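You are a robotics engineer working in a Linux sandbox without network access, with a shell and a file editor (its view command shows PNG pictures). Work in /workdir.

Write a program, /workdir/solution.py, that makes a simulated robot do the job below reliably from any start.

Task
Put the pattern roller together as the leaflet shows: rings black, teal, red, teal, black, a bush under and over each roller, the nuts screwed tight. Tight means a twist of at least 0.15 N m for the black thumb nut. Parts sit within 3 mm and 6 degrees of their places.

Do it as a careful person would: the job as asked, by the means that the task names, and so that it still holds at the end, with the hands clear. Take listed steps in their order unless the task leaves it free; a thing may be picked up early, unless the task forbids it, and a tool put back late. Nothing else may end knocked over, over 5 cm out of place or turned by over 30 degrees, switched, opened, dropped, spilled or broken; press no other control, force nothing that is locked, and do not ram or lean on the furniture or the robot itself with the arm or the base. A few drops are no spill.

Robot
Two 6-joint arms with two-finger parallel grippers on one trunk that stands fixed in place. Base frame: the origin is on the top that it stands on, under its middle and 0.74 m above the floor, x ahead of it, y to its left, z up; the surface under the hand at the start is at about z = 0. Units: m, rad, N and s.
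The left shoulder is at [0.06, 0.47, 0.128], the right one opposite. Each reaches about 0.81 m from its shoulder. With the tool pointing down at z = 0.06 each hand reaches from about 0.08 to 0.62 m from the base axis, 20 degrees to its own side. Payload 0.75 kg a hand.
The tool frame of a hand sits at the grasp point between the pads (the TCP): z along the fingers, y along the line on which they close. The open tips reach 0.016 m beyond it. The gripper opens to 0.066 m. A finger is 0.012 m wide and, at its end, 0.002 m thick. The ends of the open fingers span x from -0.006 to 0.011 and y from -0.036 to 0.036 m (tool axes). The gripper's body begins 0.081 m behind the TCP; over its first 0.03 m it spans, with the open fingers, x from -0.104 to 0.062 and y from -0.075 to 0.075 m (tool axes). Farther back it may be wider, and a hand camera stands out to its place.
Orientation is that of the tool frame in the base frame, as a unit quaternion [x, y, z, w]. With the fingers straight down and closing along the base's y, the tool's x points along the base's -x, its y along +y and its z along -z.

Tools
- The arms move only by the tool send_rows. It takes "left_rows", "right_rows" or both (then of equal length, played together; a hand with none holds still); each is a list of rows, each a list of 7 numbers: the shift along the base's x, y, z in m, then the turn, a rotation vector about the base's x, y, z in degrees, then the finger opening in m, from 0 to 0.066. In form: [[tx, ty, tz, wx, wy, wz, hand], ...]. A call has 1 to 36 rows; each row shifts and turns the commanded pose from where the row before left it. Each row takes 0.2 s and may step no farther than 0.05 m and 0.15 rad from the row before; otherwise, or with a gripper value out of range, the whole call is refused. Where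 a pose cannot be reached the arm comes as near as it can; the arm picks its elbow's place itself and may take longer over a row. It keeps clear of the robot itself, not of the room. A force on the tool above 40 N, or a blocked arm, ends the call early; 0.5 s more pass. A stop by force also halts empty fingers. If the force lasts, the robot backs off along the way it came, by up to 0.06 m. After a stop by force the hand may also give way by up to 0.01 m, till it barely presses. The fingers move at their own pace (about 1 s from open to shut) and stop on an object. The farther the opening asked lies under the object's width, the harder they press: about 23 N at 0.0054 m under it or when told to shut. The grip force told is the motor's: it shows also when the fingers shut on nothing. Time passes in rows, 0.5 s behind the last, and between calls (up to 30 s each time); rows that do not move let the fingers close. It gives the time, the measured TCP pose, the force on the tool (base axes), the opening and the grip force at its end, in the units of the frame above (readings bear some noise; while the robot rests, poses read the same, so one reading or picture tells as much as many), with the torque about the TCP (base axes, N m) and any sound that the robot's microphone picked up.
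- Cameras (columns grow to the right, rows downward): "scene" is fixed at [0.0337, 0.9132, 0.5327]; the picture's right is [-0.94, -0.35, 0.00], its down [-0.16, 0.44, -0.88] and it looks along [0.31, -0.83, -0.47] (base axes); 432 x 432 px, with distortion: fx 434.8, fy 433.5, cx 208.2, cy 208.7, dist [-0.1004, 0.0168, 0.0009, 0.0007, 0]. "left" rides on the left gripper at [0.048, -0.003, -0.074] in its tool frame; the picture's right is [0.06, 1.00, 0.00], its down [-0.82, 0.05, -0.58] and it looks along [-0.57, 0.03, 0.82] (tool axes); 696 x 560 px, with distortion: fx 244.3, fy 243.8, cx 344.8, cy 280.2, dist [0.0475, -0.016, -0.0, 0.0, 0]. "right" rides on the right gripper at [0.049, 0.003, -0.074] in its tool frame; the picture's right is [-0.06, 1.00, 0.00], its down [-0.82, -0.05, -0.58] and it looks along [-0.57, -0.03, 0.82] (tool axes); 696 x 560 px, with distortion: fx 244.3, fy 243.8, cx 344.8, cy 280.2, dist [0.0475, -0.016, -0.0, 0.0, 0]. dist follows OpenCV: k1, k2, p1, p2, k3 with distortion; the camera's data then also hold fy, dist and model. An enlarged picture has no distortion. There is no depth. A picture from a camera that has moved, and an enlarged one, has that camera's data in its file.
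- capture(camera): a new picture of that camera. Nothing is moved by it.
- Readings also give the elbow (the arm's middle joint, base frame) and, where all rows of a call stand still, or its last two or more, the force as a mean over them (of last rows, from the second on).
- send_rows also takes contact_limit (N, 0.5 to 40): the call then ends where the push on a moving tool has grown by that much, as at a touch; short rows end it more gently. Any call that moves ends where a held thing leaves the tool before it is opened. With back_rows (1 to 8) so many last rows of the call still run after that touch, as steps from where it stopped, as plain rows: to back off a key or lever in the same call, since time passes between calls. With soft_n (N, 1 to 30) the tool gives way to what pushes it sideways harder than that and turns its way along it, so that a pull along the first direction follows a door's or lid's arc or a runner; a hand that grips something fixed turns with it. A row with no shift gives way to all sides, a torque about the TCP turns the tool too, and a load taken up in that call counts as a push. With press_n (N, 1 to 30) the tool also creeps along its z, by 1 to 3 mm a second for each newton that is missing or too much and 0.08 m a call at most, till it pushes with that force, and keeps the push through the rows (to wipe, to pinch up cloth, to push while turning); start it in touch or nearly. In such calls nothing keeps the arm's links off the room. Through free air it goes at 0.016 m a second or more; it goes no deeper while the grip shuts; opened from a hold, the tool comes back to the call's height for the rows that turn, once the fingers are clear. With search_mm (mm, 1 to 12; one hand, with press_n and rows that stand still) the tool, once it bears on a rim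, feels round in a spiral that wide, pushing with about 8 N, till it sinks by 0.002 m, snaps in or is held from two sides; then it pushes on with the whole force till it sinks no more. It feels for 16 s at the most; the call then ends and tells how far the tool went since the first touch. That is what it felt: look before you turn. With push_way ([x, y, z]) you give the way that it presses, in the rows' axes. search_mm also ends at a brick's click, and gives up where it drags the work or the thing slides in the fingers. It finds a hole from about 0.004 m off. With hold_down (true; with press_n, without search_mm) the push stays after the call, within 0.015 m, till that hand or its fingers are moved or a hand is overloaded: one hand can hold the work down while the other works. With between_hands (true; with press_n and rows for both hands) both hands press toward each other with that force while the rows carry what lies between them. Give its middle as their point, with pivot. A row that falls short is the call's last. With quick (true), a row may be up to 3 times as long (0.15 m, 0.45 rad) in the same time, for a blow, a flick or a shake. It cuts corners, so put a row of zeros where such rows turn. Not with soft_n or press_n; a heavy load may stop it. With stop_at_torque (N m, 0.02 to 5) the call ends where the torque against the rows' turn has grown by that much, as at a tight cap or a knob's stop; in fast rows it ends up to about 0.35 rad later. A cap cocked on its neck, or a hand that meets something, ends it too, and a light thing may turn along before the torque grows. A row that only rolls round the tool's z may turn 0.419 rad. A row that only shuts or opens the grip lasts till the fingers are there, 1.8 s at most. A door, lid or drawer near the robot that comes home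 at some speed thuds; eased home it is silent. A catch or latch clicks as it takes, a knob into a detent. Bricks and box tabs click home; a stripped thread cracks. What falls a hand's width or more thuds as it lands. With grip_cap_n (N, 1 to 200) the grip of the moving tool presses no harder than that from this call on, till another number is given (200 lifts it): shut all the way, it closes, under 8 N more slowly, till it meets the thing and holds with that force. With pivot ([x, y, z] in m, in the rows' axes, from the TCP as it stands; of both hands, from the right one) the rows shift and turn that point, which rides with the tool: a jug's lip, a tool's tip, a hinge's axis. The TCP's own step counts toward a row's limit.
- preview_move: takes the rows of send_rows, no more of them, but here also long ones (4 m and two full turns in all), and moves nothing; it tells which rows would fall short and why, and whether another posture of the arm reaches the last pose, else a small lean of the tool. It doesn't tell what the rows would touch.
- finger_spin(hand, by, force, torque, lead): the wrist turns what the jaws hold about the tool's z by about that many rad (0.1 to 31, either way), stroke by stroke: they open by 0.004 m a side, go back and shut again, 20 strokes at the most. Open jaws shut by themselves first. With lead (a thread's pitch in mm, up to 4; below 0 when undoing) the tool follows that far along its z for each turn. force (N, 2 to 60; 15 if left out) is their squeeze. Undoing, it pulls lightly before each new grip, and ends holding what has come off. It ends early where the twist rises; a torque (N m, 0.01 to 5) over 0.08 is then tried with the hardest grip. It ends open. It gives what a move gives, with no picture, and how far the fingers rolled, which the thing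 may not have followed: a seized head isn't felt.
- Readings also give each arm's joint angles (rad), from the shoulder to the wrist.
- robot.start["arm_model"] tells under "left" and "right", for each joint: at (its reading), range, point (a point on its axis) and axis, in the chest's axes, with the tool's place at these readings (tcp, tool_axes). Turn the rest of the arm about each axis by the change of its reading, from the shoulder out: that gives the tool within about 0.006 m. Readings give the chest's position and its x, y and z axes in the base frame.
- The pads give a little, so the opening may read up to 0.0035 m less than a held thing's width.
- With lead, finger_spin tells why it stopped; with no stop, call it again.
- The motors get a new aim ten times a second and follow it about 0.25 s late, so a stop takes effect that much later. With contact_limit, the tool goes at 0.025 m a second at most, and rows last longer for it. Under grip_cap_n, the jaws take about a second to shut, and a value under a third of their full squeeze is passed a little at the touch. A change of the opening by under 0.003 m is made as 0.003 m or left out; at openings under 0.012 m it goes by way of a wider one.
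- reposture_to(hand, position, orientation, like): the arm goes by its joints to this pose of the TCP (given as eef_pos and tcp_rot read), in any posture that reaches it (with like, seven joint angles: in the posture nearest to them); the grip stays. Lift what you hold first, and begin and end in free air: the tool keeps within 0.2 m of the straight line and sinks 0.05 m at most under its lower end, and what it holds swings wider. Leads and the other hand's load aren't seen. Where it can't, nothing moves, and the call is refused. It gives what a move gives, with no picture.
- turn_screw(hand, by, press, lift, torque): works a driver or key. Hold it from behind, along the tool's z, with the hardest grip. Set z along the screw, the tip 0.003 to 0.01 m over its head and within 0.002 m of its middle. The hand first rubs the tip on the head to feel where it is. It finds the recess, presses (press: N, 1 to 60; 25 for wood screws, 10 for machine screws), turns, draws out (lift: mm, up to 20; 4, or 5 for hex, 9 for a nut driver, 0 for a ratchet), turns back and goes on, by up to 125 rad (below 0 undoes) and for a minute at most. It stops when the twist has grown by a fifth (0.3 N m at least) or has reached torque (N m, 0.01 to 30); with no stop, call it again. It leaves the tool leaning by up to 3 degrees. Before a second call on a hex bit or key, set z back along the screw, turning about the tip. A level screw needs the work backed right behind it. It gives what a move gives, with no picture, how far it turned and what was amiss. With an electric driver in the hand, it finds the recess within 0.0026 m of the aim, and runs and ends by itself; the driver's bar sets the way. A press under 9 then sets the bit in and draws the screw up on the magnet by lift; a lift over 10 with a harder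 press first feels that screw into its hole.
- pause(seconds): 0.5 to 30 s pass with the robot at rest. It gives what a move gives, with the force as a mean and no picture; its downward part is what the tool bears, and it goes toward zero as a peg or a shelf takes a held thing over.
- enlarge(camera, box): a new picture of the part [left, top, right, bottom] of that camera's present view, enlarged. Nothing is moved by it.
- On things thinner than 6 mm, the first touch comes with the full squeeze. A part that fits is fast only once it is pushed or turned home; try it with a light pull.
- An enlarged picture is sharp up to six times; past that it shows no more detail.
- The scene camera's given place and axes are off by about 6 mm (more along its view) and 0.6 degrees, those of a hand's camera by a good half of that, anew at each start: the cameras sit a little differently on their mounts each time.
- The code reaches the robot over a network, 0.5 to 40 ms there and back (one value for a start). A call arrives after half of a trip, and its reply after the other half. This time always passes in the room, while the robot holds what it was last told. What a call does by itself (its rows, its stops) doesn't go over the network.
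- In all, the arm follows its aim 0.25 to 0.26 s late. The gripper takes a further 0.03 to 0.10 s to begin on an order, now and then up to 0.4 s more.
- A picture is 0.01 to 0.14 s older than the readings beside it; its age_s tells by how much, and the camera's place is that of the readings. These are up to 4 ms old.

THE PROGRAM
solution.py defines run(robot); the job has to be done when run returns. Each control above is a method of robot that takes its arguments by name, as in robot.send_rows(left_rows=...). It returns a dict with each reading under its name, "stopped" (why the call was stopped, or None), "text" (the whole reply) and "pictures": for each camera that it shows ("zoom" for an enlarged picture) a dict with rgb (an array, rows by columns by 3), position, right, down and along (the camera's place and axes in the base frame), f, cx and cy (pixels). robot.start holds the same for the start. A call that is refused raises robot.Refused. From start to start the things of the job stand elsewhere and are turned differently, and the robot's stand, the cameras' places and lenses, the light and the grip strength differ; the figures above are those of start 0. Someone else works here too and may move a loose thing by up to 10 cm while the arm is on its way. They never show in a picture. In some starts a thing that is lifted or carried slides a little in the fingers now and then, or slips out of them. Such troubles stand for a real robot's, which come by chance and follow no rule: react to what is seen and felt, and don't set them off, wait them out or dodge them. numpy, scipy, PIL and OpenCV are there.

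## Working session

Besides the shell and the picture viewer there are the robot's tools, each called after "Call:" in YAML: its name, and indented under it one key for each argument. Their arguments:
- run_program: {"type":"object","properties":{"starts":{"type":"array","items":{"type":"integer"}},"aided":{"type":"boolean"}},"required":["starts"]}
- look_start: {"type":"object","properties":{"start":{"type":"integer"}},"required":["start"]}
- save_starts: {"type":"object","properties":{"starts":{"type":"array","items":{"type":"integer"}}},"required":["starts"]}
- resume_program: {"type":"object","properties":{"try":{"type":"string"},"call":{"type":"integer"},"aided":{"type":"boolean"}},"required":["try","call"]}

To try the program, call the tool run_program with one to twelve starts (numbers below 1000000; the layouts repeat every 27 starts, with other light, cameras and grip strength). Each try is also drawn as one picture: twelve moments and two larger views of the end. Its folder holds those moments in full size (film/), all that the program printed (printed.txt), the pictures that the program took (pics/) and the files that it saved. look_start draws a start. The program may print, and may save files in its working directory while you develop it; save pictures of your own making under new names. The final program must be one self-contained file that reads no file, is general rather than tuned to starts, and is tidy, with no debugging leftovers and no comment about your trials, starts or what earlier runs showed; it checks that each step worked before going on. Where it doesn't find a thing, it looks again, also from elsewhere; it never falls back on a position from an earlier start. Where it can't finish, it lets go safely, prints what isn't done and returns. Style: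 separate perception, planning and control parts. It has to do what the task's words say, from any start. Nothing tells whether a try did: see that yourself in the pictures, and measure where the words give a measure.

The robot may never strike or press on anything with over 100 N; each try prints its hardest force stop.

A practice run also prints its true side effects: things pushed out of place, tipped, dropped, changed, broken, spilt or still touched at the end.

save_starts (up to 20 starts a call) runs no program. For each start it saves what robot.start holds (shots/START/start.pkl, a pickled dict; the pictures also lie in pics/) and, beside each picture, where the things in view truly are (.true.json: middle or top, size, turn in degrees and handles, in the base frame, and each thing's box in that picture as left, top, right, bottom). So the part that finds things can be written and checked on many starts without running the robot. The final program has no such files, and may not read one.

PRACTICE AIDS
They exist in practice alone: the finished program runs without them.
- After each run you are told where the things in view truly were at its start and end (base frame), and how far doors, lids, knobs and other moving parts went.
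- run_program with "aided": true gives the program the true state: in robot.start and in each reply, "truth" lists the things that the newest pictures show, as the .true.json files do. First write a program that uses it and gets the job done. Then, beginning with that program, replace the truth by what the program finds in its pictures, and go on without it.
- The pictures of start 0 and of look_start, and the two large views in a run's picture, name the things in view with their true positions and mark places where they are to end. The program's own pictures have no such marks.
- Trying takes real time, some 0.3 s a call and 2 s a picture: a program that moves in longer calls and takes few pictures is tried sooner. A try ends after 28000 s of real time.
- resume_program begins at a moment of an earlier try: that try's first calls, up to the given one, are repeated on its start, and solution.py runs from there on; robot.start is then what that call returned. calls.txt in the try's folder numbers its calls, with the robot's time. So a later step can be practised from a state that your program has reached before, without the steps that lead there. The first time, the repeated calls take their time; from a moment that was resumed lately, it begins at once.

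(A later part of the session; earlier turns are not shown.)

```bash
cd /workdir; cat src/30_sight.py src/35_parts.py
```

```text
# ======================================================================================
# Perception: where the cameras are
# ======================================================================================

def patches(view, mask, level, least):
    """The connected patches of a mask with so many pixels at least, each as their places on a level."""
    count, labels, stats, _ = cv2.connectedComponentsWithStats(mask.astype(np.uint8) & view.free)
    for label in range(1, count):
        x, y, width, height, area = stats[label]
        if area >= least:
            uv = np.argwhere(labels[y:y + height, x:x + width] == label)[:, ::-1] + (x, y)
            yield view.on_level(uv[::1 + len(uv) // 600], level)


def extent(X):
    """Middle, long direction, length and width of points on a level."""
    (x, y), (a, b), turned = cv2.minAreaRect((X[:, :2] / MM).astype(np.float32))
    bearing = turned * DEG + (0 if a > b else math.pi / 2)
    return np.array([x * MM, y * MM, X[0, 2]]), bearing, max(a, b) * MM, min(a, b) * MM


def plate_guesses(view, level):
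    """Poses of the blue patches that could be side plates."""
    for threshold in (0.33, 0.16):
        blue = cv2.morphologyEx((view.log @ np.float32(BLUE) > threshold).astype(np.uint8), cv2.MORPH_CLOSE, np.ones((7, 7)))
        for X in patches(view, blue, level, 100):
            middle, bearing, length, width = extent(X)
            if 0.09 < length < 0.2 and 0.025 < width < 0.07:
                yield pose(middle, about_z(wrap(2 * (bearing - math.pi / 2)) / 2))


def reaches_for(view, covariance, place):
    """Search widths in pixels, from what this doubt about a pose calls for down to a few."""
    blur = math.sqrt(np.trace(covariance[:3, :3])) / view.pixel_size(place)
    blur += math.sqrt(np.trace(covariance[3:, 3:])) * view.focal[0]
    return [r for r in (40, 24, 13, 7) if r < 2.2 * blur] + [4, 3]


def fit_bench(view, T, covariance, screens=()):
    prior, reaches = np.linalg.inv(covariance), reaches_for(view, covariance, T[:3, 3])
    coarse = fit_shape([view], Bench(cage=False), T, prior, [r for r in reaches if r > 7], screens, pivot=view.eye)
    return fit_shape([view], Bench(), coarse.T, prior, [r for r in reaches if r <= 7], screens, T, view.eye)


def find_bench(view):
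    """The bench's pose in a view whose own pose is only roughly known, or None."""
    fits = [fit_bench(view, shifted(guess, -CAGE_FLOOR * EZ) @ pose(R=about_z(flip)), np.linalg.inv(spread(0.015, 0.05)))
            for guess in plate_guesses(view, CAGE_FLOOR) for flip in (0, math.pi)]
    best = max(fits, key=lambda fit: fit.score * min(fit.count, 150), default=None)
    return best if best and best.score > 0.5 and best.count > 80 else None


def register(view, screens=()):
    """Corrects a hand view's pose by the bench that it shows, and teaches that to the arm's model."""
    model = view.hand.model
    view.T = model.camera(view.q)
    fit = fit_bench(view, pose(), 2 * model.doubt(view.q), screens)
    if (fit.score < 0.5 or fit.count < 30) and len(model.samples) < 4:
        fit = find_bench(view) or fit
    if fit.score < 0.5 or fit.count < 30:
        return False
    view.T = inverse(fit.T) @ view.T
    model.learn(view.q, view.T, 2 * fit.information)
    return True


def fit_cage(view, screens):
    """The cage's pose as a close view has it."""
    doubt = 2 * view.hand.model.doubt(view.q)
    reaches = [r for r in (24, 13, 7) if r * view.pixel_size(TIP * EZ) < 4 * MM] + [4, 3]
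    return fit_shape([view], Cage(), pose(), np.linalg.inv(doubt), reaches, screens, pivot=view.eye)


def find_mount(views, told_mount):
    """The camera's pose in the tool frame, from where the fingers show in its pictures."""
    mounts = []
    for view in views:
        local = copy.copy(view)
        local.T, local.free = told_mount, np.ones_like(view.free)
        fit = fit_shape([local], Fingers(view.opening), pose(), spread(6 * MM, 0.004), [30, 15, 6, 3], pivot=local.eye)
        if fit.score > 0.6:
            mounts.append(gap(told_mount, inverse(fit.T) @ told_mount))
    return nudged(told_mount, np.median(mounts, axis=0)) if mounts else told_mount


# ======================================================================================
# Perception: where the parts are
# ======================================================================================

# The board's hue, and those of the parts beside it
WOOD_HUE = (0.09, -0.19)
HUES = {DARK: (-0.07, 0.14), WHITE: (-0.06, 0.1), TEAL: (-0.84, 0.07), RED: (0.72, 0), YELLOW: (0.09, -0.49), BLUE: (-0.41, 0.56)}
PAD = np.array([3, 0, 11]) * MM


class Part:
    """A part as last seen. Its merit tells how well the pictures bore it out."""

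    def __init__(self, shape, T, merit=1.0):
        self.shape, self.T, self.merit, self.failures = shape, T, merit, 0

    @property
    def place(self):
        return self.T[:3, 3]

    @property
    def solids(self):
        return [Placed(solid, self.T) for solid in self.shape.hull]

    @property
    def points(self):
        return apply(self.T, self.shape.corners[::5])


def tilt_of(shape, T):
    """How far a part is from standing the right way up."""
    tilt = angle(T[:3, 2], EZ)
    return min(tilt, math.pi - tilt) if shape.reversible else tilt


def ground(X):
    """The height of the board or the table under these points."""
    return np.where((np.abs(X[..., :2] - BOARD.centre[:2]) < BOARD.half[:2]).all(-1), BOARD_TOP, 0.0)


def resting(shape, place, R):
    """The pose of a part that rests at this place in this attitude."""
    corners = shape.corners @ R.T
    return pose((*place[:2], (ground(corners + place) - corners[:, 2]).max()), R)


def leaning(bearing, tilt):
    return about_z(bearing) @ about_y(tilt * DEG)


def attitudes(shape, place, count):
    """The ways in which a part may rest at a place, with so many bearings for those that have one."""
    bearings = np.linspace(0, 2 * math.pi, count, endpoint=False)
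    if shape is HANDLE:
        poses = (turn(17 * DEG * EX), about_y(math.pi / 2))
        return ([about_z(k * 20 * DEG) @ R for k in range(18) for R in poses]
                + [about_z(k * math.pi / 2) for k in range(4) if HANDLE_PEG.distance(place * (1, 1, 0.5)) < 0.02])
    if shape is PLATE:
        return [about_z(k * 15 * DEG) for k in range(12)]
    found = [np.eye(3)]
    beyond = np.abs(place[:2] - BOARD.centre[:2]) - BOARD.half[:2]
    if abs(beyond.max()) < shape.width / 2:
        outward = np.sign(place[:2] - BOARD.centre[:2]) * (beyond == beyond.max())
        found.append(leaning(math.atan2(outward[1], outward[0]), 25 if shape.width > 0.04 else 50))
    found += [leaning(bearing / 2, 90) for bearing in bearings[::2]] if shape.reversible else [
        leaning(bearing, tilt) for bearing in bearings for tilt in (90, 142)]
    return found


def blobs(view, cue, size, fewest=40):
    """Pixels at the middle of patches that have about this width and height and stand out in a colour."""
    level = view.log @ np.float32(cue)
    least, most = 0.45 * min(size[0] * size[1], size[0] ** 2), 1.5 * size[0] * math.hypot(*size)
    found = []
    for threshold in np.arange(*np.percentile(level[view.free > 0], (2, 99.99)), 0.07):
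        _, _, stats, middles = cv2.connectedComponentsWithStats((level > threshold).astype(np.uint8) & view.free, connectivity=4)
        middles, stats = middles[1:][stats[1:, 4] > fewest], stats[1:][stats[1:, 4] > fewest]
        if len(stats):
            X = view.on_level(middles, BOARD_TOP + min(size[1] / 2, 0.04))
            depth = (X - view.eye) @ view.T[:3, 2]
            scale = depth / view.focal[0] * np.sqrt(depth / np.linalg.norm(X - view.eye, axis=1))
            area, length = stats[:, 4] * scale ** 2, stats[:, 2:4].max(1) * scale
            fits = (least < area) & (area < most) & (length < 1.7 * math.hypot(*size)) & (WORK_AREA.distance(X) < 0)
            for uv, pixels in zip(middles[fits], stats[fits, 4]):
                same = next((group for group in found if norm(group[-1] - uv) < 0.25 * math.sqrt(pixels)), None)
                found.append([uv]) if same is None else same.append(uv)
    return [np.median(group, axis=0) for group in found if len(group) > 1]


def candidates(view, shape):
    """Pixels that may show a part's middle. Of a bush on a burnt-out board, only the bore shows."""
    found = blobs(view, shape.cue, (shape.width, 0.146 if shape is PLATE else shape.height))
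    board = board_colour(view)
    if shape.pale and board is not None and board.max() > BURNT:
        bores = blobs(view, DARK, (2 * shape.bore, 1.5 * shape.bore), 10)
        found += [view.project(view.on_level(uv, BOARD_TOP + shape.height) - shape.height / 2 * EZ) for uv in bores]
    return found


def board_colour(view):
    spots = [(x, y, 1) for x in np.linspace(-0.9, 0.9, 11) for y in np.linspace(-0.95, 0.95, 27)]
    uv = view.project(BOARD.centre + BOARD.half * spots)
    uv = uv[view.shows(uv)]
    return np.median(view.sample(uv[None])[0], axis=0) if len(uv) > 4 else None


def hue(colour):
    """Log red and log blue over log green."""
    return colour[[0, 2]] - colour[1]


def has_hue(view, uv, shape):
    """Whether the patch round a pixel could have a part's hue."""
    board = board_colour(view)
    if board is None:
        return True
    reference, doubt = (WOOD_HUE, 0.22) if board.max() > BURNT else (hue(board), 0.12)
    radius = 0.33 * shape.width / view.pixel_size(view.on_level(uv, BOARD_TOP))
    seen = hue(np.median(view.sample(uv + revolved([(radius, 0)], 12)[None, :, :2])[0], axis=0)) - reference
    return norm(seen - HUES[shape.cue]) < min(norm(seen - other) for other in HUES.values()) + doubt


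def reaches_within(view, place, doubt):
    """Search widths in pixels for a part that may be this far off."""
    blur = doubt / view.pixel_size(place)
    return [r for r in (40, 24, 13, 7) if r < 1.4 * blur] + [4, 3]


def fit_rims(views, shape, T, prior, reaches, screens=(), pivot=None):
    """Like fit_shape. Close up, one rim may be taken for another, so the part is also tried nearer and farther."""
    first = fit_shape(views, shape, T, prior, reaches, screens, pivot=pivot)
    if views[0].pixel_size(T[:3, 3]) > 0.5 * MM or first.score < 0.2:
        return first
    hub = first.T[:3, 3] if pivot is None else apply(first.T @ inverse(T), pivot)
    sight = np.r_[hub - views[0].eye, 0, 0, 0]
    easiest = np.linalg.solve(first.information + prior, sight)
    easiest *= (sight @ sight) / (sight @ easiest)
    starts = [T] + [nudged(first.T, share * easiest, hub) for share in (-0.045, -0.022, 0.022, 0.045)]
    fits = [first] + [fit_shape(views, shape, start, prior, [5, 3], screens, T, pivot) for start in starts]
    return max(fits, key=lambda fit: fit.score - 8 * norm(fit.T[:3, 3] - T[:3, 3]))


def fit_part(views, shape, T, doubt, screens, rise=None, tip=0.15):
    """Refines the pose of a part that may be off by doubt sideways, by rise in height and by tip in attitude."""
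    prior = spread((doubt, doubt, rise or doubt), (tip, tip, 0.15))
    return fit_rims(views, shape, T, prior, reaches_within(views[0], T[:3, 3], doubt), screens)


def worth(fit):
    return fit.score * min(1.0, fit.count / 16)


def merit_of(fit):
    """Like worth, but low where the support is all on one side, as it is at a straight edge."""
    return (0.65 * fit.score + 0.45 * fit.weakest) * min(1.0, fit.count / 16)


def is_at_rest(shape, T, slack=5 * MM):
    """Whether a part in this pose would be borne by the table or the board, and clear of the leaflet."""
    corners = apply(T, shape.corners)
    room = min(floor.distance(corners).min() for floor in FLOORS)
    borne = corners[:, 2].min() < slack + 2 * MM or BOARD.distance(corners.mean(0) * (1, 1, 0)) < 3 * MM
    return borne and -slack < room < (18 * MM if shape is PLATE else slack + 2 * MM) and LEAFLET.distance(corners).min() > -2 * slack


def above_ground(shape, T, eye):
    """A pose moved up its sight line as far as the part seemed sunk into the board or the table."""
    sunk = max(0.0, -min(floor.distance(apply(T, shape.corners)).min() for floor in FLOORS))
    return shifted(T, sunk * (eye - T[:3, 3]) / (eye - T[:3, 3])[2])


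def placings(view, shape, uv, count):
    """The poses in which a resting part would have its middle at a pixel."""
    for R in attitudes(shape, view.on_level(uv, BOARD_TOP + shape.height / 2), count):
        for level in (BOARD_TOP, 0.0, PLATE_STORE[2] - PLATE.height / 2)[:2 + (shape is PLATE)]:
            T = pose(view.on_level(uv, level - (shape.corners @ R.T)[:, 2].min()), R)
            if is_at_rest(shape, T, 8 * MM) and (level <= BOARD_TOP or norm(T[:3, 3] - PLATE_STORE) < 0.04):
                yield T


def fit_any_attitude(view, shape, uv, screens, count, doubt):
    """The best fits of a resting part whose middle shows at a pixel."""
    prior = spread((doubt, doubt, 2 * MM), 0.15)
    rough = [(T, fit_shape([view], shape, T, prior, reaches_within(view, T[:3, 3], doubt)[:2], screens)) for T in placings(view, shape, uv, count)]
    rough.sort(key=lambda pair: -worth(pair[1]))
    fits = [fit_shape([view], shape, fit.T, prior, [5, 3], screens, T) for T, fit in rough[:8]]
    return sorted((fit for fit in fits if is_at_rest(shape, fit.T)), key=lambda fit: -worth(fit))


def fit_held(view, shape, held):
    """Refines the pose of a held part in the tool frame."""
    local = copy.copy(view)
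    local.T, local.trust_cues = view.hand.model.mount, shape is not BUSH
    prior = spread((2 * MM, 0.7 * MM, 2 * MM), (0.06, 0.12, 0.06))
    return fit_rims([local], shape, held, prior, reaches_within(local, held[:3, 3], 4 * MM), pivot=PAD)


class Scene:
    """The map of the parts: the loose ones, and those that are on the cage."""

    TRUSTED = 0.44

    def __init__(self):
        self.loose, self.mounted = [], []

    def solids(self, without=None):
        return FIXTURES + POSTS + [solid for part in self.loose + self.mounted if part is not without for solid in part.solids]

    def screens(self, view=None, without=None, bench=True):
        """What may hide a thing from a camera."""
        parts = [part for part in self.loose + self.mounted if part is not without and part.merit > 0]
        fixed = [LEAFLET, *((JIG, *POSTS) if bench else ())]
        return [*fixed, *(solid for part in parts for solid in part.solids), *(view.screens if view else ())]

    def trusted(self, shape):
        return sorted((part for part in self.loose if part.shape is shape and part.merit >= self.TRUSTED), key=lambda part: -part.merit)

    def lacking(self, shape, held=()):
        return KIT[shape] - len(self.trusted(shape)) - sum(part.shape is shape for part in [*self.mounted, *held])

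    def review(self, view):
        """Stops trusting the parts that a view should show well and doesn't."""
        for part in self.loose:
            if part.merit > 0 and norm(part.place - view.eye) < 0.3 and view.shows(view.project(part.points), 10).mean() > 0.9:
                screens = self.screens(view, part)
                if hidden(view.eye, part.points, screens).mean() < 0.1:
                    if fit_part([view], part.shape, part.T, 5 * MM, screens).score < 0.3:
                        part.merit = 0.0

    def discover(self, shape, views, others=(), held=()):
        """Adds the lacking parts of a shape that show best in these views, checked against them and the others."""
        found = []
        for view in views:
            screens = self.screens(view)
            for uv in candidates(view, shape):
                place = view.on_level(uv, BOARD_TOP + min(shape.height / 2, 0.02))
                known = any(part.merit > 0.7 and norm(view.project(part.place) - uv) * view.pixel_size(place) < shape.width / 2 for part in found)
                if not known and norm(place - view.eye) < 0.5 and not hidden(view.eye, place[None], screens)[0] and has_hue(view, uv, shape):
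                    fits = fit_any_attitude(view, shape, uv, screens, 4, 9 * MM if shape in (FOAM, HANDLE, PLATE) else 4 * MM)
                    found += [self.confirm(Part(shape, fit.T), view, [*views, *others]) for fit in fits[:4] if merit_of(fit) > 0.36]
        for part in sorted(found, key=lambda part: -part.merit):
            if part.merit >= self.TRUSTED and self.lacking(shape, held) > 0 and not any(
                    solid.distance(part.place) < 0.2 * shape.width for solid in self.screens(views[0]) + FIXTURES * (shape in (NUT, BUSH))):
                self.loose.append(part)

    def confirm(self, part, source, views):
        """Fits a part to the view that it was found in and the nearest others that should show it, and sets its merit."""
        views = [view for view in views if view is not source and norm(part.place - view.eye) < 0.5
                 and view.shows(view.project(part.points)).mean() > 0.8 and hidden(view.eye, part.points, self.screens(view)).mean() < 0.3]
        views = [source] + sorted(views, key=lambda view: view.pixel_size(part.place))[:3]
        fit = fit_part(views, part.shape, part.T, 5 * MM, self.screens(), 3 * MM, 0.1)
        part.T, part.merit = fit.T, merit_of(fit) * is_at_rest(part.shape, fit.T) * (1.0 if len(views) > 1 else 0.8)
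        return part

    def tidy(self, held=()):
        """Forgets the lost parts of the kinds that are all found again."""
        self.loose = [part for part in self.loose if part.merit > 0 or self.lacking(part.shape, held) > 0]
```

```bash
cd /workdir; cat src/50_control.py src/40_plan.py
```

```text
# ======================================================================================
# Control: one arm with its gripper and camera
# ======================================================================================

class Link:
    """The robot, with its newest readings."""

    def __init__(self, robot):
        self.robot, self.readings = robot, dict(robot.start)

    def call(self, name, **arguments):
        try:
            reply = getattr(self.robot, name)(**arguments)
        except self.robot.Refused as refusal:
            raise Trouble(f"{name} was refused: {refusal}")
        self.readings.update({key: value for key, value in reply.items() if key != "pictures"})
        return reply


class Hand:
    """The joints are soft, so their aims have to lead them by what friction and weight take."""

    FRICTION = np.array([0.005, 0.010, 0.009, 0.003, 0.003, 0.0065])
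    SAG_PER_LEVER = np.array([0, 0.035, 0.010, 0.05, 0.02, 0])
    RUN_UP = np.array([0.010, 0.012, 0.016, 0.02, 0.025, 0.03])

    def __init__(self, link, side):
        self.link, self.side = link, side
        start = link.robot.start
        self.chain = Chain(start["arm_model"][side], np.array(start["chest position"]))
        self.told_mount = inverse(self.told) @ View(start["pictures"][side]).told
        self.model = Kinematics(self.chain, self.told_mount)
        self.first_view = self.view_of(start["pictures"][side])
        self.lens = copy.copy(self.first_view)
        self.opening, self.load, self.held_width = WIDE_OPEN, None, 0.0
        self.forget_aim()

    def reading(self, name):
        return self.link.readings[f"{self.side}_{name}"]

    @property
    def told(self):
        return pose(self.reading("eef_pos"), Rotation.from_quat(self.reading("tcp_rot")).as_matrix())

    @property
    def width(self):
        return self.reading("width")

    @property
    def has_load(self):
        return self.load is not None and self.width > 0.6 * self.held_width

    def joints_at(self, told):
        read = np.array(self.reading("joint angles"))[MOVING_JOINTS] * self.chain.signs
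        q = self.chain.solve(told, read)
        return q if q is not None and np.abs(q - read).max() < 0.15 else read

    @property
    def q(self):
        return self.joints_at(self.told)

    @property
    def tool(self):
        return self.model.tool(self.q)

    def aim_for(self, q):
        points, axes = self.chain.axes(q)
        levers = (axes * np.cross(apply(self.chain.forward(q), (0, 0, -0.11)) - points, EZ)).sum(1)
        return nudged(self.chain.forward(q + self.FRICTION * self.heading + self.SAG_PER_LEVER * levers), self.bias)

    def forget_aim(self):
        """After a stop the robot aims at about where it stands."""
        self.wish, self.heading, self.bias = self.q, np.zeros(6), np.zeros(6)
        self.aim, self.aim_known = self.aim_for(self.wish), False

    def fix_aim(self):
        """In free air, tells the robot its aim outright. Where it refuses, the next chance is taken."""
        if not self.aim_known:
            with contextlib.suppress(Trouble):
                self.link.call("reposture_to", hand=self.side, position=self.aim[:3, 3].tolist(), like=list(self.reading("joint angles")),
                               orientation=Rotation.from_matrix(self.aim[:3, :3]).as_quat().tolist())
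                self.aim_known = True

    def trim(self, gain):
        """At rest in free air, takes up what the arm still lags behind."""
        self.wish = self.q
        self.bias = self.bias + gain * gap(self.aim_for(self.wish), self.aim)

    def send(self, postures, opening=None, **options):
        """Plays a row for each posture (None: stand still), more for a long step. Tells whether all were played."""
        self.opening = self.opening if opening is None else float(np.clip(opening, 0, WIDE_OPEN))
        steps = []
        for q in postures:
            step = np.zeros(6)
            if q is not None:
                self.heading, self.wish = np.clip(self.heading + (q - self.wish) / 0.001, -1, 1), q
                step = gap(self.aim, self.aim_for(q))
                self.aim = nudged(self.aim, step)
            count = 1 + int(max(norm(step[:3]) / 0.049, norm(step[3:]) / 0.148))
            steps += [step / count] * count
        return self.play(steps, **options)

    def play(self, steps, **options):
        for first in range(0, len(steps), 36):
            rows = [[*map(float, step[:3]), *map(float, step[3:] / DEG), self.opening] for step in steps[first:first + 36]]
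            reply = self.link.call("send_rows", **{f"{self.side}_rows": rows}, **options)
            if reply["stopped"] or any("out of reach" in key for key in reply):
                self.forget_aim()
                return False
        return True

    def roll(self, to, pace=0.41):
        """Turns the last joint to an angle. Returns the torque that holds against that turn at the end."""
        by = to - self.wish[5]
        count, step = 1 + int(abs(by) / pace), np.r_[0, 0, 0, by * self.aim[:3, 2]]
        self.aim, self.wish = nudged(self.aim, step), np.r_[self.wish[:5], to]
        if not self.play([step / count] * count):
            raise Trouble(f"the {self.side} wrist was held up: {self.link.readings['stopped'] or 'out of reach'}")
        return -math.copysign(1, by) * float(self.told[:3, 2] @ self.reading("torque"))

    def move(self, postures, opening=None, **options):
        if not self.send(postures, opening, **options):
            raise Trouble(f"the {self.side} arm was held up: {self.link.readings['stopped'] or 'out of reach'}")

    def grip(self, opening, **options):
        self.send([None], opening, **options)
        return self.width

    def posture(self, T):
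        q = self.model.solve(T, slack=0.035)
        if q is None:
            raise Trouble(f"the {self.side} hand can't reach there")
        return q

    def straight(self, start, end, step):
        """Postures along a straight way between two tool poses."""
        way = gap(start, end)
        count = 1 + int(max(norm(way[:3]), 0.3 * norm(way[3:])) / step)
        return [self.posture(nudged(start, way * (i + 1) / count)) for i in range(count)]

    def swing_to(self, stops, opening=None):
        """Goes by way of these postures, pausing at each."""
        postures = []
        for a, b in zip([self.q, *stops], stops):
            postures += [*way_through([a, b], 0.04), None]
        self.move(postures, opening)
        self.fix_aim()
        self.trim(0.5)

    def slide(self, T, step=8 * MM, **options):
        """Goes straight on to T."""
        self.move(self.straight(self.model.tool(self.wish), T, step) + [None], **options)

    def rub(self, T, reach, bearings):
        """Strokes to and fro through T, level, along each of these bearings."""
        strokes = [shifted(T, share * reach * about_z(bearing)[:, 0]) for bearing in bearings for share in (1, 1, 0.3, -0.3, -1, -1, 0)]
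        self.move([self.posture(there) for there in strokes] + [None])

    def settle(self, T, tolerance, way=-EZ, point=(0, 0, 0), tries=7):
        """Comes to rest at T along the way given, so that friction holds every joint back alike each time.
        Returns how far off the tool's point has stayed, across that way."""
        q = self.posture(T)
        change = self.posture(shifted(T, 4 * MM * way)) - q
        signs = np.where(np.abs(change) > 3e-4, np.sign(change), np.sign(q - self.q + 1e-9))
        for attempt in range(tries):
            self.move([q - signs * self.RUN_UP * share for share in (1, 1, 0.5, 0)] + [None])
            miss = apply(self.tool, point) - apply(T, point)
            across = norm(miss - (miss @ way) * way)
            if across < tolerance * (1 + 0.15 * attempt) and abs(miss @ way) < 2 * MM + tolerance:
                break
            self.trim(1.0 if attempt == 0 else 0.6)
        self.wish = q
        return across

    def look(self, points=None, finest=0.15 * MM):
        """A picture: the whole one, or one enlarged to show these points with pixels no finer than that."""
        zoom = 1.0
        if points is not None:
            self.lens.T = self.model.camera(self.q)
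            uv, pixel = np.clip(self.lens.project(points), 0, self.lens.size), self.lens.pixel_size(points.mean(0))
            zoom = min(pixel / finest, *(self.lens.size / (np.ptp(uv, axis=0) + 24 * MM / pixel)))
        if zoom < 1.2:
            picture = self.link.call("capture", camera=self.side)["pictures"][self.side]
        else:
            half = self.lens.size / zoom / 2
            middle = np.clip((uv.min(0) + uv.max(0)) / 2, half, self.lens.size - half)
            box = [int(v) for v in (*(middle - half), *(middle + half))]
            picture = self.link.call("enlarge", camera=self.side, box=box)["pictures"]["zoom"]
        return self.view_of(picture)

    def present_lens(self):
        """The lens with what the fingers hide at their present opening."""
        lens = copy.copy(self.lens)
        lens.T, lens.free = self.model.mount, np.ones_like(lens.free)
        Fingers(self.width).mask(lens, pose())
        return lens

    def view_of(self, picture):
        view = View(picture)
        view.hand, view.opening = self, self.width
        view.q = self.joints_at(view.told @ inverse(self.told_mount))
        view.T = self.model.camera(view.q)
        Fingers(view.opening).mask(view, self.model.tool(view.q))
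        return view


# ======================================================================================
# Planning: free space and ways through it
# ======================================================================================

WIDE_OPEN = 0.066
DOWN = np.diag([-1.0, 1.0, -1.0])
FAR = 30 * MM


def tool_axes(yaw, pitch=0.0):
    """The tool pointing down, tipped away from its camera by pitch and turned about the vertical by yaw."""
    return about_z(yaw) @ about_y(-pitch) @ DOWN


class Cluster:
    """Small spheres that stand for a piece of the hand or its load, in the tool frame."""

    def __init__(self, centres, radius):
        self.centres, self.radius = np.asarray(centres), radius
        self.hub = (self.centres.min(0) + self.centres.max(0)) / 2
        self.reach = np.linalg.norm(self.centres - self.hub, axis=1).max() + radius


def block(low, high, radius=9 * MM):
    inner = Box(np.multiply(low, MM) + 0.7 * radius, np.multiply(high, MM) - 0.7 * radius)
    return Cluster(inner.surface(1.9 * radius), radius)


GRIPPER_BODY = [block((-30, -78, -112), (35, -26, -78)), block((-30, -26, -112), (35, 26, -78)),
                block((-30, 26, -112), (35, 78, -78)), block((30, -15, -102), (66, 15, -64)),
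                block((-107, -37, -162), (-30, 37, -90)), Cluster([(0, 0, -0.13), (0, 0, -0.165), (0, 0, -0.2)], 0.048)]
# Cross sections of a finger in mm: z, then x from and to, then y beyond the pad from and to.
FINGER_SECTIONS = np.array([(-78, -28, 28, 7, 42), (-55, -28, 28, 7, 36), (-38, -22, 21, 5, 31),
                            (-25, -17, 16.1, 4, 19.7), (16, -2.5, 8.5, 0, 2)])


@functools.lru_cache(maxsize=64)
def finger_clusters(opening):
    clusters = []
    for levels, radius in (((16, 12, 8, 4, 0, -5), 0.0), ((-10, -16, -22, -29, -36), 1 * MM), ((-44, -53, -62, -72), 2 * MM)):
        points = []
        for z in levels:
            x0, x1, y0, y1 = (np.interp(z, FINGER_SECTIONS[:, 0], column) for column in FINGER_SECTIONS.T[1:])
            across, out = np.linspace(x0, x1, 3 + int((x1 - x0) / 12)), np.linspace(y0, y1, 2 + int((y1 - y0) / 9))
            points += [(x, y, z) for x in across for y in out if x in (x0, x1) or y in (y0, y1)]
        points = np.array(points) * MM + EY * opening / 2
        clusters += [Cluster(points * (1, side, 1), radius) for side in (-1, 1)]
    return clusters


def load_clusters(shape, held):
    return [Cluster(apply(held, solid.surface(7 * MM)), 0.0) for solid in shape.hull]


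def clearance(tools, clusters, solids):
    """The least distance between the clusters and the solids at each tool pose, up to FAR."""
    tools = np.asarray(tools).reshape(-1, 4, 4)
    R, p = tools[:, :3, :3].transpose(0, 2, 1), tools[:, None, :3, 3]
    hubs, reaches = np.array([c.hub for c in clusters]) @ R + p, np.array([c.reach for c in clusters])
    room = np.full(len(tools), FAR)
    for solid in solids:
        near = solid.distance(hubs) - reaches < room[:, None]
        for k in np.flatnonzero(near.any(0)):
            at = np.flatnonzero(near[:, k])
            distance = solid.distance(clusters[k].centres @ R[at] + p[at]).min(1) - clusters[k].radius
            room[at] = np.minimum(room[at], distance)
    return room


def trunk_solids(model):
    """The robot's trunk and, last, the foot of this arm."""
    foot, trunk = apply(model.base, model.chain.shoulder)[:2], model.base[:2, 3]
    return [Cylinder(0.06, 0, 0.06, *trunk), Cylinder(0.04, 0, 1, *trunk), Cylinder(0.075, 0, 0.18, *foot), Cylinder(0.115, 0, 0.02, *foot)]


def arm_solids(model, q):
    shoulder, elbow, wrist, tool = model.links(q)
    return [rod_between(shoulder, elbow, 0.05), rod_between(elbow, wrist, 0.045), *trunk_solids(model)[2:],
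            Placed(Box((-0.11, -0.08, -0.22), (0.07, 0.08, -0.06)), tool), Placed(Box((-0.03, -0.075, -0.06), (0.03, 0.075, 0.016)), tool)]


class Space:
    """The room that one arm has among these solids, with its fingers so far open and this load."""

    TRAVEL_ROOM = 16 * MM

    def __init__(self, model, solids, opening, load=()):
        self.model, self.opening = model, opening
        self.solids = [*solids, *SURROUNDINGS, *trunk_solids(model)]
        self.clusters = [*finger_clusters(round(opening, 3)), *GRIPPER_BODY, *load]

    def room(self, postures, floors=True):
        """The clearance of the hand, its load and the forearm in each posture."""
        links = [self.model.links(q) for q in postures]
        room = clearance([link[3] for link in links], self.clusters, self.solids + (FLOORS if floors else []))
        share = np.linspace(0.3, 1, 7)[:, None]
        forearms = np.array([elbow + share * (wrist - elbow) for _, elbow, wrist, _ in links])
        if forearms[..., 2].min() < 0.25 or forearms[..., 0].max() > 0.2:
            for solid in self.solids[:-2]:
                room = np.minimum(room, solid.distance(forearms).min(1) - 0.04)
        return room

    def headroom(self, postures):
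        """How far the fingertips stay above the board and the table; the rest of the hand has to stay 5 mm higher."""
        tools = [self.model.tool(q) for q in postures]
        return np.minimum(clearance(tools, self.clusters[:2], FLOORS), clearance(tools, self.clusters[2:], FLOORS) - 5 * MM)

    def is_clear(self, stops, end_room):
        """Whether a way keeps its distance; near its ends it needs little more room than they have."""
        for step in (0.05, 0.009):
            postures = way_through(stops, step)
            need = np.full(len(postures), self.TRAVEL_ROOM)
            for end, room in zip((stops[0], stops[-1]), end_room):
                need = np.minimum(need, [room - 1.5 * MM + 0.12 * stride(q, end) for q in postures])
            if (self.room(postures) < need).any():
                return False
        return True

    def route(self, start, goal):
        """Postures to stop by on a clear way from start to goal."""
        end_room = self.room([start, goal])
        if self.is_clear([start, goal], end_room):
            return [goal]
        chance, trials = np.random.default_rng(0), []
        for lift in itertools.product((0, 0.04, 0.08, 0.14, 0.22), repeat=2):
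            trials.append([self.raised(q, height) for q, height in zip((start, goal), lift) if height])
            middle = (start + goal) / 2
            trials.append([self.raised(q, height) for q, height in zip((start, middle, goal), (lift[0], max(lift) + 0.06, lift[1])) if height])
        trials.sort(key=lambda vias: sum(map(stride, [start, *vias], [*vias, goal])))
        for _ in range(120):
            trials.append([self.raised(start + (goal - start) * share + chance.normal(size=6) * (0.1, 0.1, 0.15, 0.1, 0.2, 0.3),
                                       chance.uniform(0.03, 0.25)) for share in chance.uniform((0, 0.6), (0.4, 1))])
        for vias in trials:
            if vias and all(self.model.ease(q) > 0 for q in vias) and self.is_clear([start, *vias, goal], end_room):
                return [*vias, goal]
        raise Trouble("there is no clear way")

    def raised(self, q, height):
        """A posture with the hand higher up; where the arm is too short for that, it swings up."""
        T = self.model.tool(q)
        for share in (1, 0.6, 0.3):
            lifted = self.model.solve(shifted(T, share * height * EZ))
            if lifted is not None and np.abs(lifted - q).max() < 1.5:
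                q, height = lifted, (1 - share) * height
                break
        radius = max(norm((T[:3, 3] - self.model.links(q)[0])[:2]), 0.25)
        return q - np.array([0, height / radius, 0, 0, 0, 0])


def stride(a, b):
    """Roughly how far the hand's outermost parts move between two postures."""
    return norm((a - b) * (0.55, 0.5, 0.42, 0.22, 0.24, 0.13))


def way_through(stops, step):
    """Postures along straight lines in joint space, about this far apart at the hand."""
    postures = []
    for a, b in zip(stops, stops[1:]):
        count = 1 + int(stride(a, b) / step)
        postures += [a + (b - a) * (i + 1) / count for i in range(count)]
    return postures


def viewpoint(space, now, points, screens, distance, earlier=(), pitches=(-25, 0, 25)):
    """A posture near the present one from which the camera sees these points, from a direction unlike the earlier."""
    target, options = points.mean(0), []
    for yaw, pitch, back in itertools.product(range(-180, 180, 20), pitches, (0, 0.04, 0.09, 0.15)):
        R = tool_axes(yaw * DEG, pitch * DEG)
        T = pose(target - R @ (0.15 * back, 0, distance + back), R)
        q = space.model.solve(T)
        if q is not None:
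            eye = apply(T, space.model.mount[:3, 3])
            likeness = sum(max(0.0, 0.75 - angle(eye - target, other - target)) for other in earlier)
            cost = 0.5 * stride(q, now) + 4 * back + 1.5 * likeness + 0.4 * max(0.0, 0.2 - space.model.ease(q))
            options.append((cost + 0.3 * max(0.0, angle(eye - target, EZ) - 0.6), q, eye))
    options.sort(key=lambda option: option[0])
    best = (math.inf, None)
    for first in range(0, len(options), 16):
        batch = options[first:first + 16]
        for (cost, q, eye), room in zip(batch, space.room([option[1] for option in batch])):
            if room > 18 * MM and cost < best[0]:
                best = min(best, (cost + 2 * hidden(eye, points, screens).mean(), q), key=lambda option: option[0])
    if best[1] is None:
        raise Trouble("there is nowhere to look from")
    return best[1]


def well_seen(view, spots):
    sight = spots - view.eye
    steep = np.linalg.norm(sight[:, :2], axis=1) < -0.85 * sight[:, 2]
    return view.shows(view.project(spots), 30) & (sight @ view.T[:3, 2] > 0.15) & steep


def survey_posture(space, now, spots, wanted, screens, lens):
    """The posture from which the camera sees most of the wanted spots well, and which spots those are."""
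    options = []
    for x, y, z, yaw, pitch in itertools.product((-0.15, -0.05, 0.06), np.arange(-0.42, 0.43, 0.12), (0.2, 0.25),
                                                 range(-180, 180, 45), (-20, 0)):
        T = pose((x, y, z), tool_axes(yaw * DEG, pitch * DEG))
        q = space.model.solve(T)
        if q is not None:
            lens.T = T @ space.model.mount
            seen = well_seen(lens, spots)
            options.append(((wanted * seen).sum() / (1 + 0.5 * stride(q, now)), q, lens.eye, seen))
    options.sort(key=lambda option: -option[0])
    best = (0, None, None)
    for gain, q, eye, seen in options:
        if gain <= best[0]:
            break
        if space.room([q])[0] > 25 * MM:
            clear = seen & ~hidden(eye, spots, screens)
            best = max(best, (gain * (wanted * clear).sum() / (wanted * seen).sum(), q, clear), key=lambda option: option[0])
    return best[1:]
```

```bash
cd /workdir; cat src/45_grasp.py; sed -n 1,182p src/00_head.py | grep -n "^def \|^class \|^[A-Z]" ; cat dev/lab.py
```

```text
# ======================================================================================
# Planning: how to hold a part, take it and put it down
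# ======================================================================================

# held: the part's pose in the tool frame; width: between the pads
Hold = namedtuple("Hold", "held width cost")
# poses: the part's equivalent poses there, each with a cost; the rest are heights above them:
# hover to begin from, and entered, the highest at which it may be let go
Seat = namedtuple("Seat", "poses hover entered stud screwed")
# back: how far off the hand begins its approach
Pick = namedtuple("Pick", "cost hold symmetry opening back")
# pose: the part's pose at the seat; release: how far above that it is let go
Put = namedtuple("Put", "cost pose release")

BEARINGS = [about_z(k * 15 * DEG) for k in range(24)]
UPSIDE_DOWN = about_y(math.pi)
LET_GO = 9 * MM
# Tilts in degrees at which a part may be put on the board, each with a cost
UPRIGHT, LYING = [(0, 0.0), (20, 0.7), (-20, 0.7)], [(90, 0.0), (-90, 0.0)]


def symmetries(shape):
    """The turns that leave a part as it is."""
    turns = [np.eye(3)] if shape is HANDLE else BEARINGS[::12] if shape is PLATE else BEARINGS
    return turns + [UPSIDE_DOWN @ R for R in turns if shape.reversible]


def hold_at(anchor, R, width, cost, pad=PAD):
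    """The hold with the pads' middle at a point of the part, and the tool's axes R in the part's frame."""
    return Hold(inverse(pose(anchor - R @ pad, R)), width, cost)


def holds(shape):
    if shape is HANDLE:
        return [hold_at(0.043 * EZ, tool_axes(yaw, pitch * DEG), 23.3 * MM, abs(pitch - 15) / 100 + 0.4 * (pitch > 45))
                for yaw, pitch in itertools.product((0, math.pi), range(-100, 101, 10))]
    if shape is PLATE:
        return [hold_at(along * EY, tool_axes(math.pi / 2, pitch * DEG), shape.width, abs(pitch - 15) / 100 + 20 * abs(along))
                for along, pitch in itertools.product((0, -0.012, 0.012), range(-45, 51, 5))]
    found = []
    for pitch in np.arange(-150, 151, 10) * DEG if shape is NUT else np.arange(-60, 71, 10) * DEG:
        lowest = (5 * math.cos(pitch) + 5.5 * abs(math.sin(pitch)) + 1.5) * MM - shape.height / 2
        level = max(lowest, shape.height / 2 - 10 * MM - 0.1 * shape.height)
        if shape is NUT:
            level = lowest if abs(pitch) < 1 else -5 * MM
        found.append(hold_at(level * EZ, tool_axes(0, pitch), shape.width, 0.5 * abs(pitch - 5 * DEG)))
    return found


SPINNING_HOLD = hold_at(-3 * MM * EZ, DOWN, NUT.width, 0.0, PAD * (0, 1, 1))


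def stud_seat(shape, stud, bottom):
    """The seat of a part whose underside ends at this level round a stud; the side plate's is round the middle one."""
    place = (0, stud, bottom + shape.height / 2)
    turns = [R for R in symmetries(shape) if R[2, 2] > 0 or shape is HANDLE]
    return Seat([(pose(place, R), 0.0) for R in turns], TIP + 6 * MM - bottom, max(2.5 * MM, SHOULDER - 14 * MM - bottom), stud, shape is NUT)


def board_seat(shape, spot, tilts):
    poses = [(resting(shape, spot, R @ about_y(tilt * DEG)), cost) for tilt, cost in tilts for R in BEARINGS]
    return Seat(poses, 25 * MM, 2.5 * MM, None, False)


def strain(model, postures):
    return 3 * max(0.0, 0.22 - min(map(model.ease, postures)))


def plan_put(model, solids, hold, seat, now=None, slack=-0.04):
    """The best way to bring a part so held to its seat, or None."""
    space, to_tool, options = Space(model, solids, min(WIDE_OPEN, hold.width + LET_GO)), inverse(hold.held), []
    rises = np.r_[seat.hover + 8 * MM, seat.hover, np.linspace(seat.entered, 0, 1 + math.ceil(seat.entered / 0.015))]
    for P, cost in seat.poses:
        T, postures = P @ to_tool, []
        for rise in rises if T[2, 2] < 0.2 else ():
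            q = model.solve(shifted(T, rise * EZ), slack)
            if q is None or (postures and np.abs(q - postures[-1]).max() > 0.8):
                break
            postures.append(q)
        if len(postures) > 2:
            cost += strain(model, postures[:3]) + (0 if now is None else 0.2 * stride(now, postures[0]))
            options.append((cost + (0.4 * abs(postures[0][5] + 2.6) if seat.screwed and now is not None else 0), P, postures))
    best = None
    for cost, P, postures in sorted(options, key=lambda option: option[0]):
        if best and cost >= best.cost:
            break
        room = space.room(postures, floors=False)
        needed = np.where(rises[:len(room)] > seat.entered, 6 * MM, np.where(rises[:len(room)] < seat.entered, 5 * MM, 0.5 * MM))
        needed[-1] = 0.5 * MM if len(room) == len(rises) and room[-2] > 3.2 * MM else needed[-1]
        clear = int(np.cumprod((room > needed) & (space.headroom(postures) > 0.5 * MM)).sum())
        if clear > 2:
            put = Put(cost + 8 * rises[clear - 1] + 40 * max(0.0, 12 * MM - room[:2].min()), P, rises[clear - 1])
            best = put if best is None or put.cost < best.cost else best
    return best


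def lift_of(part):
    """How far a part has to be lifted straight up."""
    return 55 * MM if part.shape is HANDLE and tilt_of(HANDLE, part.T) < 8 * DEG else 18 * MM


def plan_pick(model, solids, part, hold, now):
    """The best way to take a part with this hold, or None. The solids include the part."""
    to_tool, options = inverse(hold.held), []
    for S in symmetries(part.shape):
        T = part.T @ pose(R=S) @ to_tool
        postures = [model.solve(shifted(T, way), -0.02) for way in (0, lift_of(part) * EZ, -0.04 * T[:3, 2])] if T[2, 2] < -0.3 else [None]
        if all(q is not None and np.abs(q - postures[0]).max() < 0.8 for q in postures):
            options.append((strain(model, postures) + 0.1 * stride(now, postures[0]) + 0.3 * abs(T[2, 1]), S, T, postures[0]))
    best = None
    for play in (13 * MM, 8 * MM) if options else ():
        space = Space(model, solids, min(WIDE_OPEN, hold.width + play))
        grasps = [option[3] for option in options]
        rooms, headrooms = space.room(grasps, floors=False), space.headroom(grasps)
        for (cost, S, T, _), room, headroom in sorted(zip(options, rooms, headrooms), key=lambda row: row[0][0] - 150 * min(row[1], 6 * MM)):
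            cost += 150 * (6 * MM - min(room, 6 * MM))
            if room < 1.5 * MM or headroom < 0.5 * MM or (best and cost >= best.cost):
                continue
            backs = np.arange(1, 11) * 7.5 * MM
            way = list(itertools.takewhile(lambda q: q is not None, (model.solve(shifted(T, -back * T[:3, 2])) for back in backs)))
            along = space.room(way, floors=False)
            free = np.flatnonzero((along > 10 * MM) & (backs[:len(way)] > 20 * MM))
            if len(free) and along[:free[0] + 1].min() > 1.5 * MM:
                cost += 150 * max(0.0, min(room, 6 * MM) - along[:free[0] + 1].min())
                pick = Pick(cost, hold, pose(R=S), space.opening, backs[free[0]])
                best = pick if best is None or pick.cost < best.cost else best
    return best


def plan_transfer(model, scene, others, part, seat, now, choice=None):
    """The best pick after which this arm can bring the part to its seat, with the cost of both; or None."""
    with_part, without = scene.solids() + others, scene.solids(part) + others
    best = None
    for hold in sorted(choice or holds(part.shape), key=lambda hold: hold.cost):
        if best and hold.cost >= best.cost:
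            break
        pick = plan_pick(model, with_part, part, hold, now)
        put = plan_put(model, without, hold, seat) if pick and not (best and pick.cost + hold.cost >= best.cost) else None
        if put and (best is None or pick.cost + hold.cost + put.cost < best.cost):
            best = pick._replace(cost=pick.cost + hold.cost + put.cost)
    return best


def free_spots(scene, part, models):
    """Places on the board with room for a part and the fingers, those first that all these arms reach with ease."""
    spots = np.array([(x, y, 0.03) for x in np.arange(-0.12, 0.16, 0.02) for y in np.arange(-0.4, 0.37, 0.02)])
    room = np.min([solid.distance(spots) for solid in scene.solids(part)], axis=0) - part.shape.width / 2
    tall = np.min([solid.distance(spots + 0.1 * EZ) for solid in scene.solids(part)], axis=0)
    stretch = np.max([np.linalg.norm((spots - apply(model.base, model.chain.shoulder))[:, :2], axis=1) for model in models], axis=0)
    cost = 10 * np.abs(stretch - 0.45) + 20 * np.maximum(0, 0.05 - room) + 15 * np.maximum(0, 0.11 - tall)
    found = []
    for k in np.argsort(cost):
        if room[k] > 22 * MM and len(found) < 8 and all(norm(spots[k] - spot) > 0.035 for spot in found):
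            found.append(spots[k])
    return found


def inspection_posture(space, T, stud, load, lens):
    """A posture near the tool pose T from which the camera sees a stud beside the held part."""
    tip = np.array([(0, stud, z) for z in (SHOULDER + 4 * MM, TIP)])
    camera_side = unit((T[:3, :3] @ space.model.mount[:3, 3]) * (1, 1, 0))
    options = []
    for back, aside, up in itertools.product((-0.12, -0.08, -0.04, *np.arange(-0.01, 0.07, 0.01)), (0, 0.02, -0.02, 0.035, -0.035),
                                             (-0.07, -0.035, 0.006, 0.018, 0.03, 0.045)):
        there = shifted(T, up * EZ - back * camera_side + aside * cross(EZ, camera_side))
        lens.T = there @ space.model.mount
        covered = max(Placed(solid, there).blocks(lens.eye, tip, 5 * MM).mean() for solid in load)
        options.append((math.hypot(back, 1.2 * aside, up) + 0.3 * max(covered, 1 - lens.shows(lens.project(tip), 50).mean()), there))
    for _, there in sorted(options, key=lambda option: option[0]):
        q = space.model.solve(there, 0.02)
        if q is not None and space.room([q])[0] > 8 * MM:
            return q
    raise Trouble("there is no room to look at the stud")
19:MM = 0.001
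20:DEG = math.pi / 180
21:EX, EY, EZ = np.eye(3)
24:class Trouble(Exception):
32:def unit(v):
37:def norm(v):
41:def cross(a, b):
45:def skew(v):
49:def turn(v):
54:def turn_vector(R):
63:def angle(a, b):
67:def swing(a, b):
75:def pose(p=(0, 0, 0), R=None):
83:def inverse(T):
87:def apply(T, X):
91:def shifted(T, d):
95:def nudged(T, x, pivot=None):
102:def gap(A, B):
107:def spread(shift, rotation):
112:class Cylinder:
143:class Box:
164:class Placed:
181:def rod_between(a, b, radius):
import sys,glob,time,pickle,json
for _f in sorted(glob.glob('/workdir/src/[0-6]*.py')): exec(compile(open(_f).read(),_f,'exec'))
from probe import Log
from PIL import Image
np.set_printoptions(precision=1,suppress=True,linewidth=170)
J=[None]; NPIC=[0]
def note(*a):
    f=lambda x: '%.2f'%x if isinstance(x,float) and abs(x)>=.1 else '%.3f'%x if isinstance(x,float) else str(x)
    print('%4.0f'%J[0].link.readings['time_s'] if J[0] else '','p%d'%NPIC[0],*map(f,a))
def draw(v,shape,T,img=None,screens=(),reach=3):
    img=(255*(v.rgb/255)**.7).astype(np.uint8) if img is None else img
    s=Sighting(v,shape,T,reach,screens)
    if len(s.points):
        m,w=s.match(T,2.0)
        for u,ww in zip(s.uv,w): cv2.circle(img,tuple(np.round(u*16).astype(int)),16,(0,255,0) if ww>0.3 else (255,0,255),-1,cv2.LINE_AA,4)
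    return img
N=[0]
def show(tag,v,*things):
    img=None
    for sh,T in things: img=draw(v,sh,T,img)
    N[0]+=1; Image.fromarray(v.rgb if img is None else img).save(f'v{N[0]:03d}_{tag}.jpg',quality=92)
FITS={}; VIEWS={}
_vo=Hand.view_of
def _view_of(s,pic):
    v=_vo(s,pic); v.pic=pic; v.n=NPIC[0]; return v
Hand.view_of=_view_of
_look=Hand.look
def _lk(s,*a,**k):
    NPIC[0]+=1; v=_look(s,*a,**k)
    VIEWS[v.n]=dict(side=s.side,q=v.q,T=v.T,mount=s.model.mount,opening=v.opening,doubt=s.model.doubt(v.q),load=s.load and (s.load.shape.name,s.load.T.copy())); return v
Hand.look=_lk
_fs=fit_shape
def fit_shape(views,shape,T,prior,reaches,screens=(),expected=None,pivot=None):
    f=_fs(views,shape,T,prior,reaches,screens,expected,pivot)
    v=views[0]
    if J[0] and hasattr(v,'n') and not isinstance(shape,Fingers) and reaches and reaches[-1]<=3:
        key=(getattr(shape,'name',type(shape).__name__),)+tuple(np.round(T[:3,3]/.04).astype(int)); d=FITS.setdefault(v.n,{})
        if key not in d or d[key][0]<f.score: d[key]=(f.score,f.count,inverse(v.T)@f.T,inverse(v.T)@T)
    return f
SHAPES={s.name:s for s in KIT}; SHAPES.update(Bench=Bench(),Cage=Cage())
def state(job):
    return dict(hands={h.side:{k:getattr(h,k) for k in('model','told_mount','aim','bias','aim_known','wish','heading','opening','held_width')}|dict(load=h.load and (h.load.shape.name,h.load.T.copy())) for h in job.hands},
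        loose=[(p.shape.name,p.T,p.merit) for p in job.scene.loose],mounted=[(p.shape.name,p.T,p.merit) for p in job.scene.mounted],parked=[h.side for h in job.parked],calls=len(job.link.robot.log)-1+BASE[0])
BASE=[0]
def restore(job,st):
    for h in job.hands:
        for k,v in st['hands'][h.side].items(): setattr(h,k,v)
        h.load=h.load and Part(SHAPES[h.load[0]],h.load[1])
    job.scene.loose=[Part(SHAPES[n],T,m) for n,T,m in st['loose']]; job.scene.mounted=[Part(SHAPES[n],T,m) for n,T,m in st['mounted']]
    job.parked={h for h in job.hands if h.side in st['parked']}; BASE[0]=st['calls']
_ds=Job.do_step
def _do_step(s,*step):
    k=[i for i,x in enumerate(STEPS) if x==step][0]; st=state(s); pickle.dump(st,open(f'state{k}.pkl','wb')); note('step',k,'call',st['calls'],'cpu %.0f'%time.process_time())
    return _ds(s,*step)
Job.do_step=_do_step
def mapped(job):
    for sh in KIT: print('  ',sh.name,' '.join('(%.0f,%.0f,%.0f t%.0f m%.2f)'%(*p.place*1e3,tilt_of(sh,p.T)/DEG,p.merit) for p in job.scene.loose if p.shape is sh))
def lab(f,resume=None):
    def run(robot):
        sys.stdout=open('out.txt','w',buffering=1); L=Log(robot)
        if resume:
            d=glob.glob(f'/workdir/runs/{resume[0]}')[0]; first=pickle.load(open(d+'/first.pkl','rb')); L.start={**first,**{k:v for k,v in robot.start.items() if k!='pictures'}}
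            L.start['pictures']=first['pictures']
        else: first=robot.start
        pickle.dump(first,open('first.pkl','wb'))
        job=J[0]=Job(L)
        if resume: restore(job,pickle.load(open(d+f'/state{resume[1]}.pkl','rb')))
        try: f(job)
        except Exception:
            import traceback; traceback.print_exc(file=sys.stdout)
        finally:
            note('end','cpu %.0f'%time.process_time()); L.save(); pickle.dump((VIEWS,FITS),open('views.pkl','wb')); pickle.dump(state(job),open('state_end.pkl','wb')); sys.stdout.close(); sys.stdout=sys.__stdout__
    return run
```

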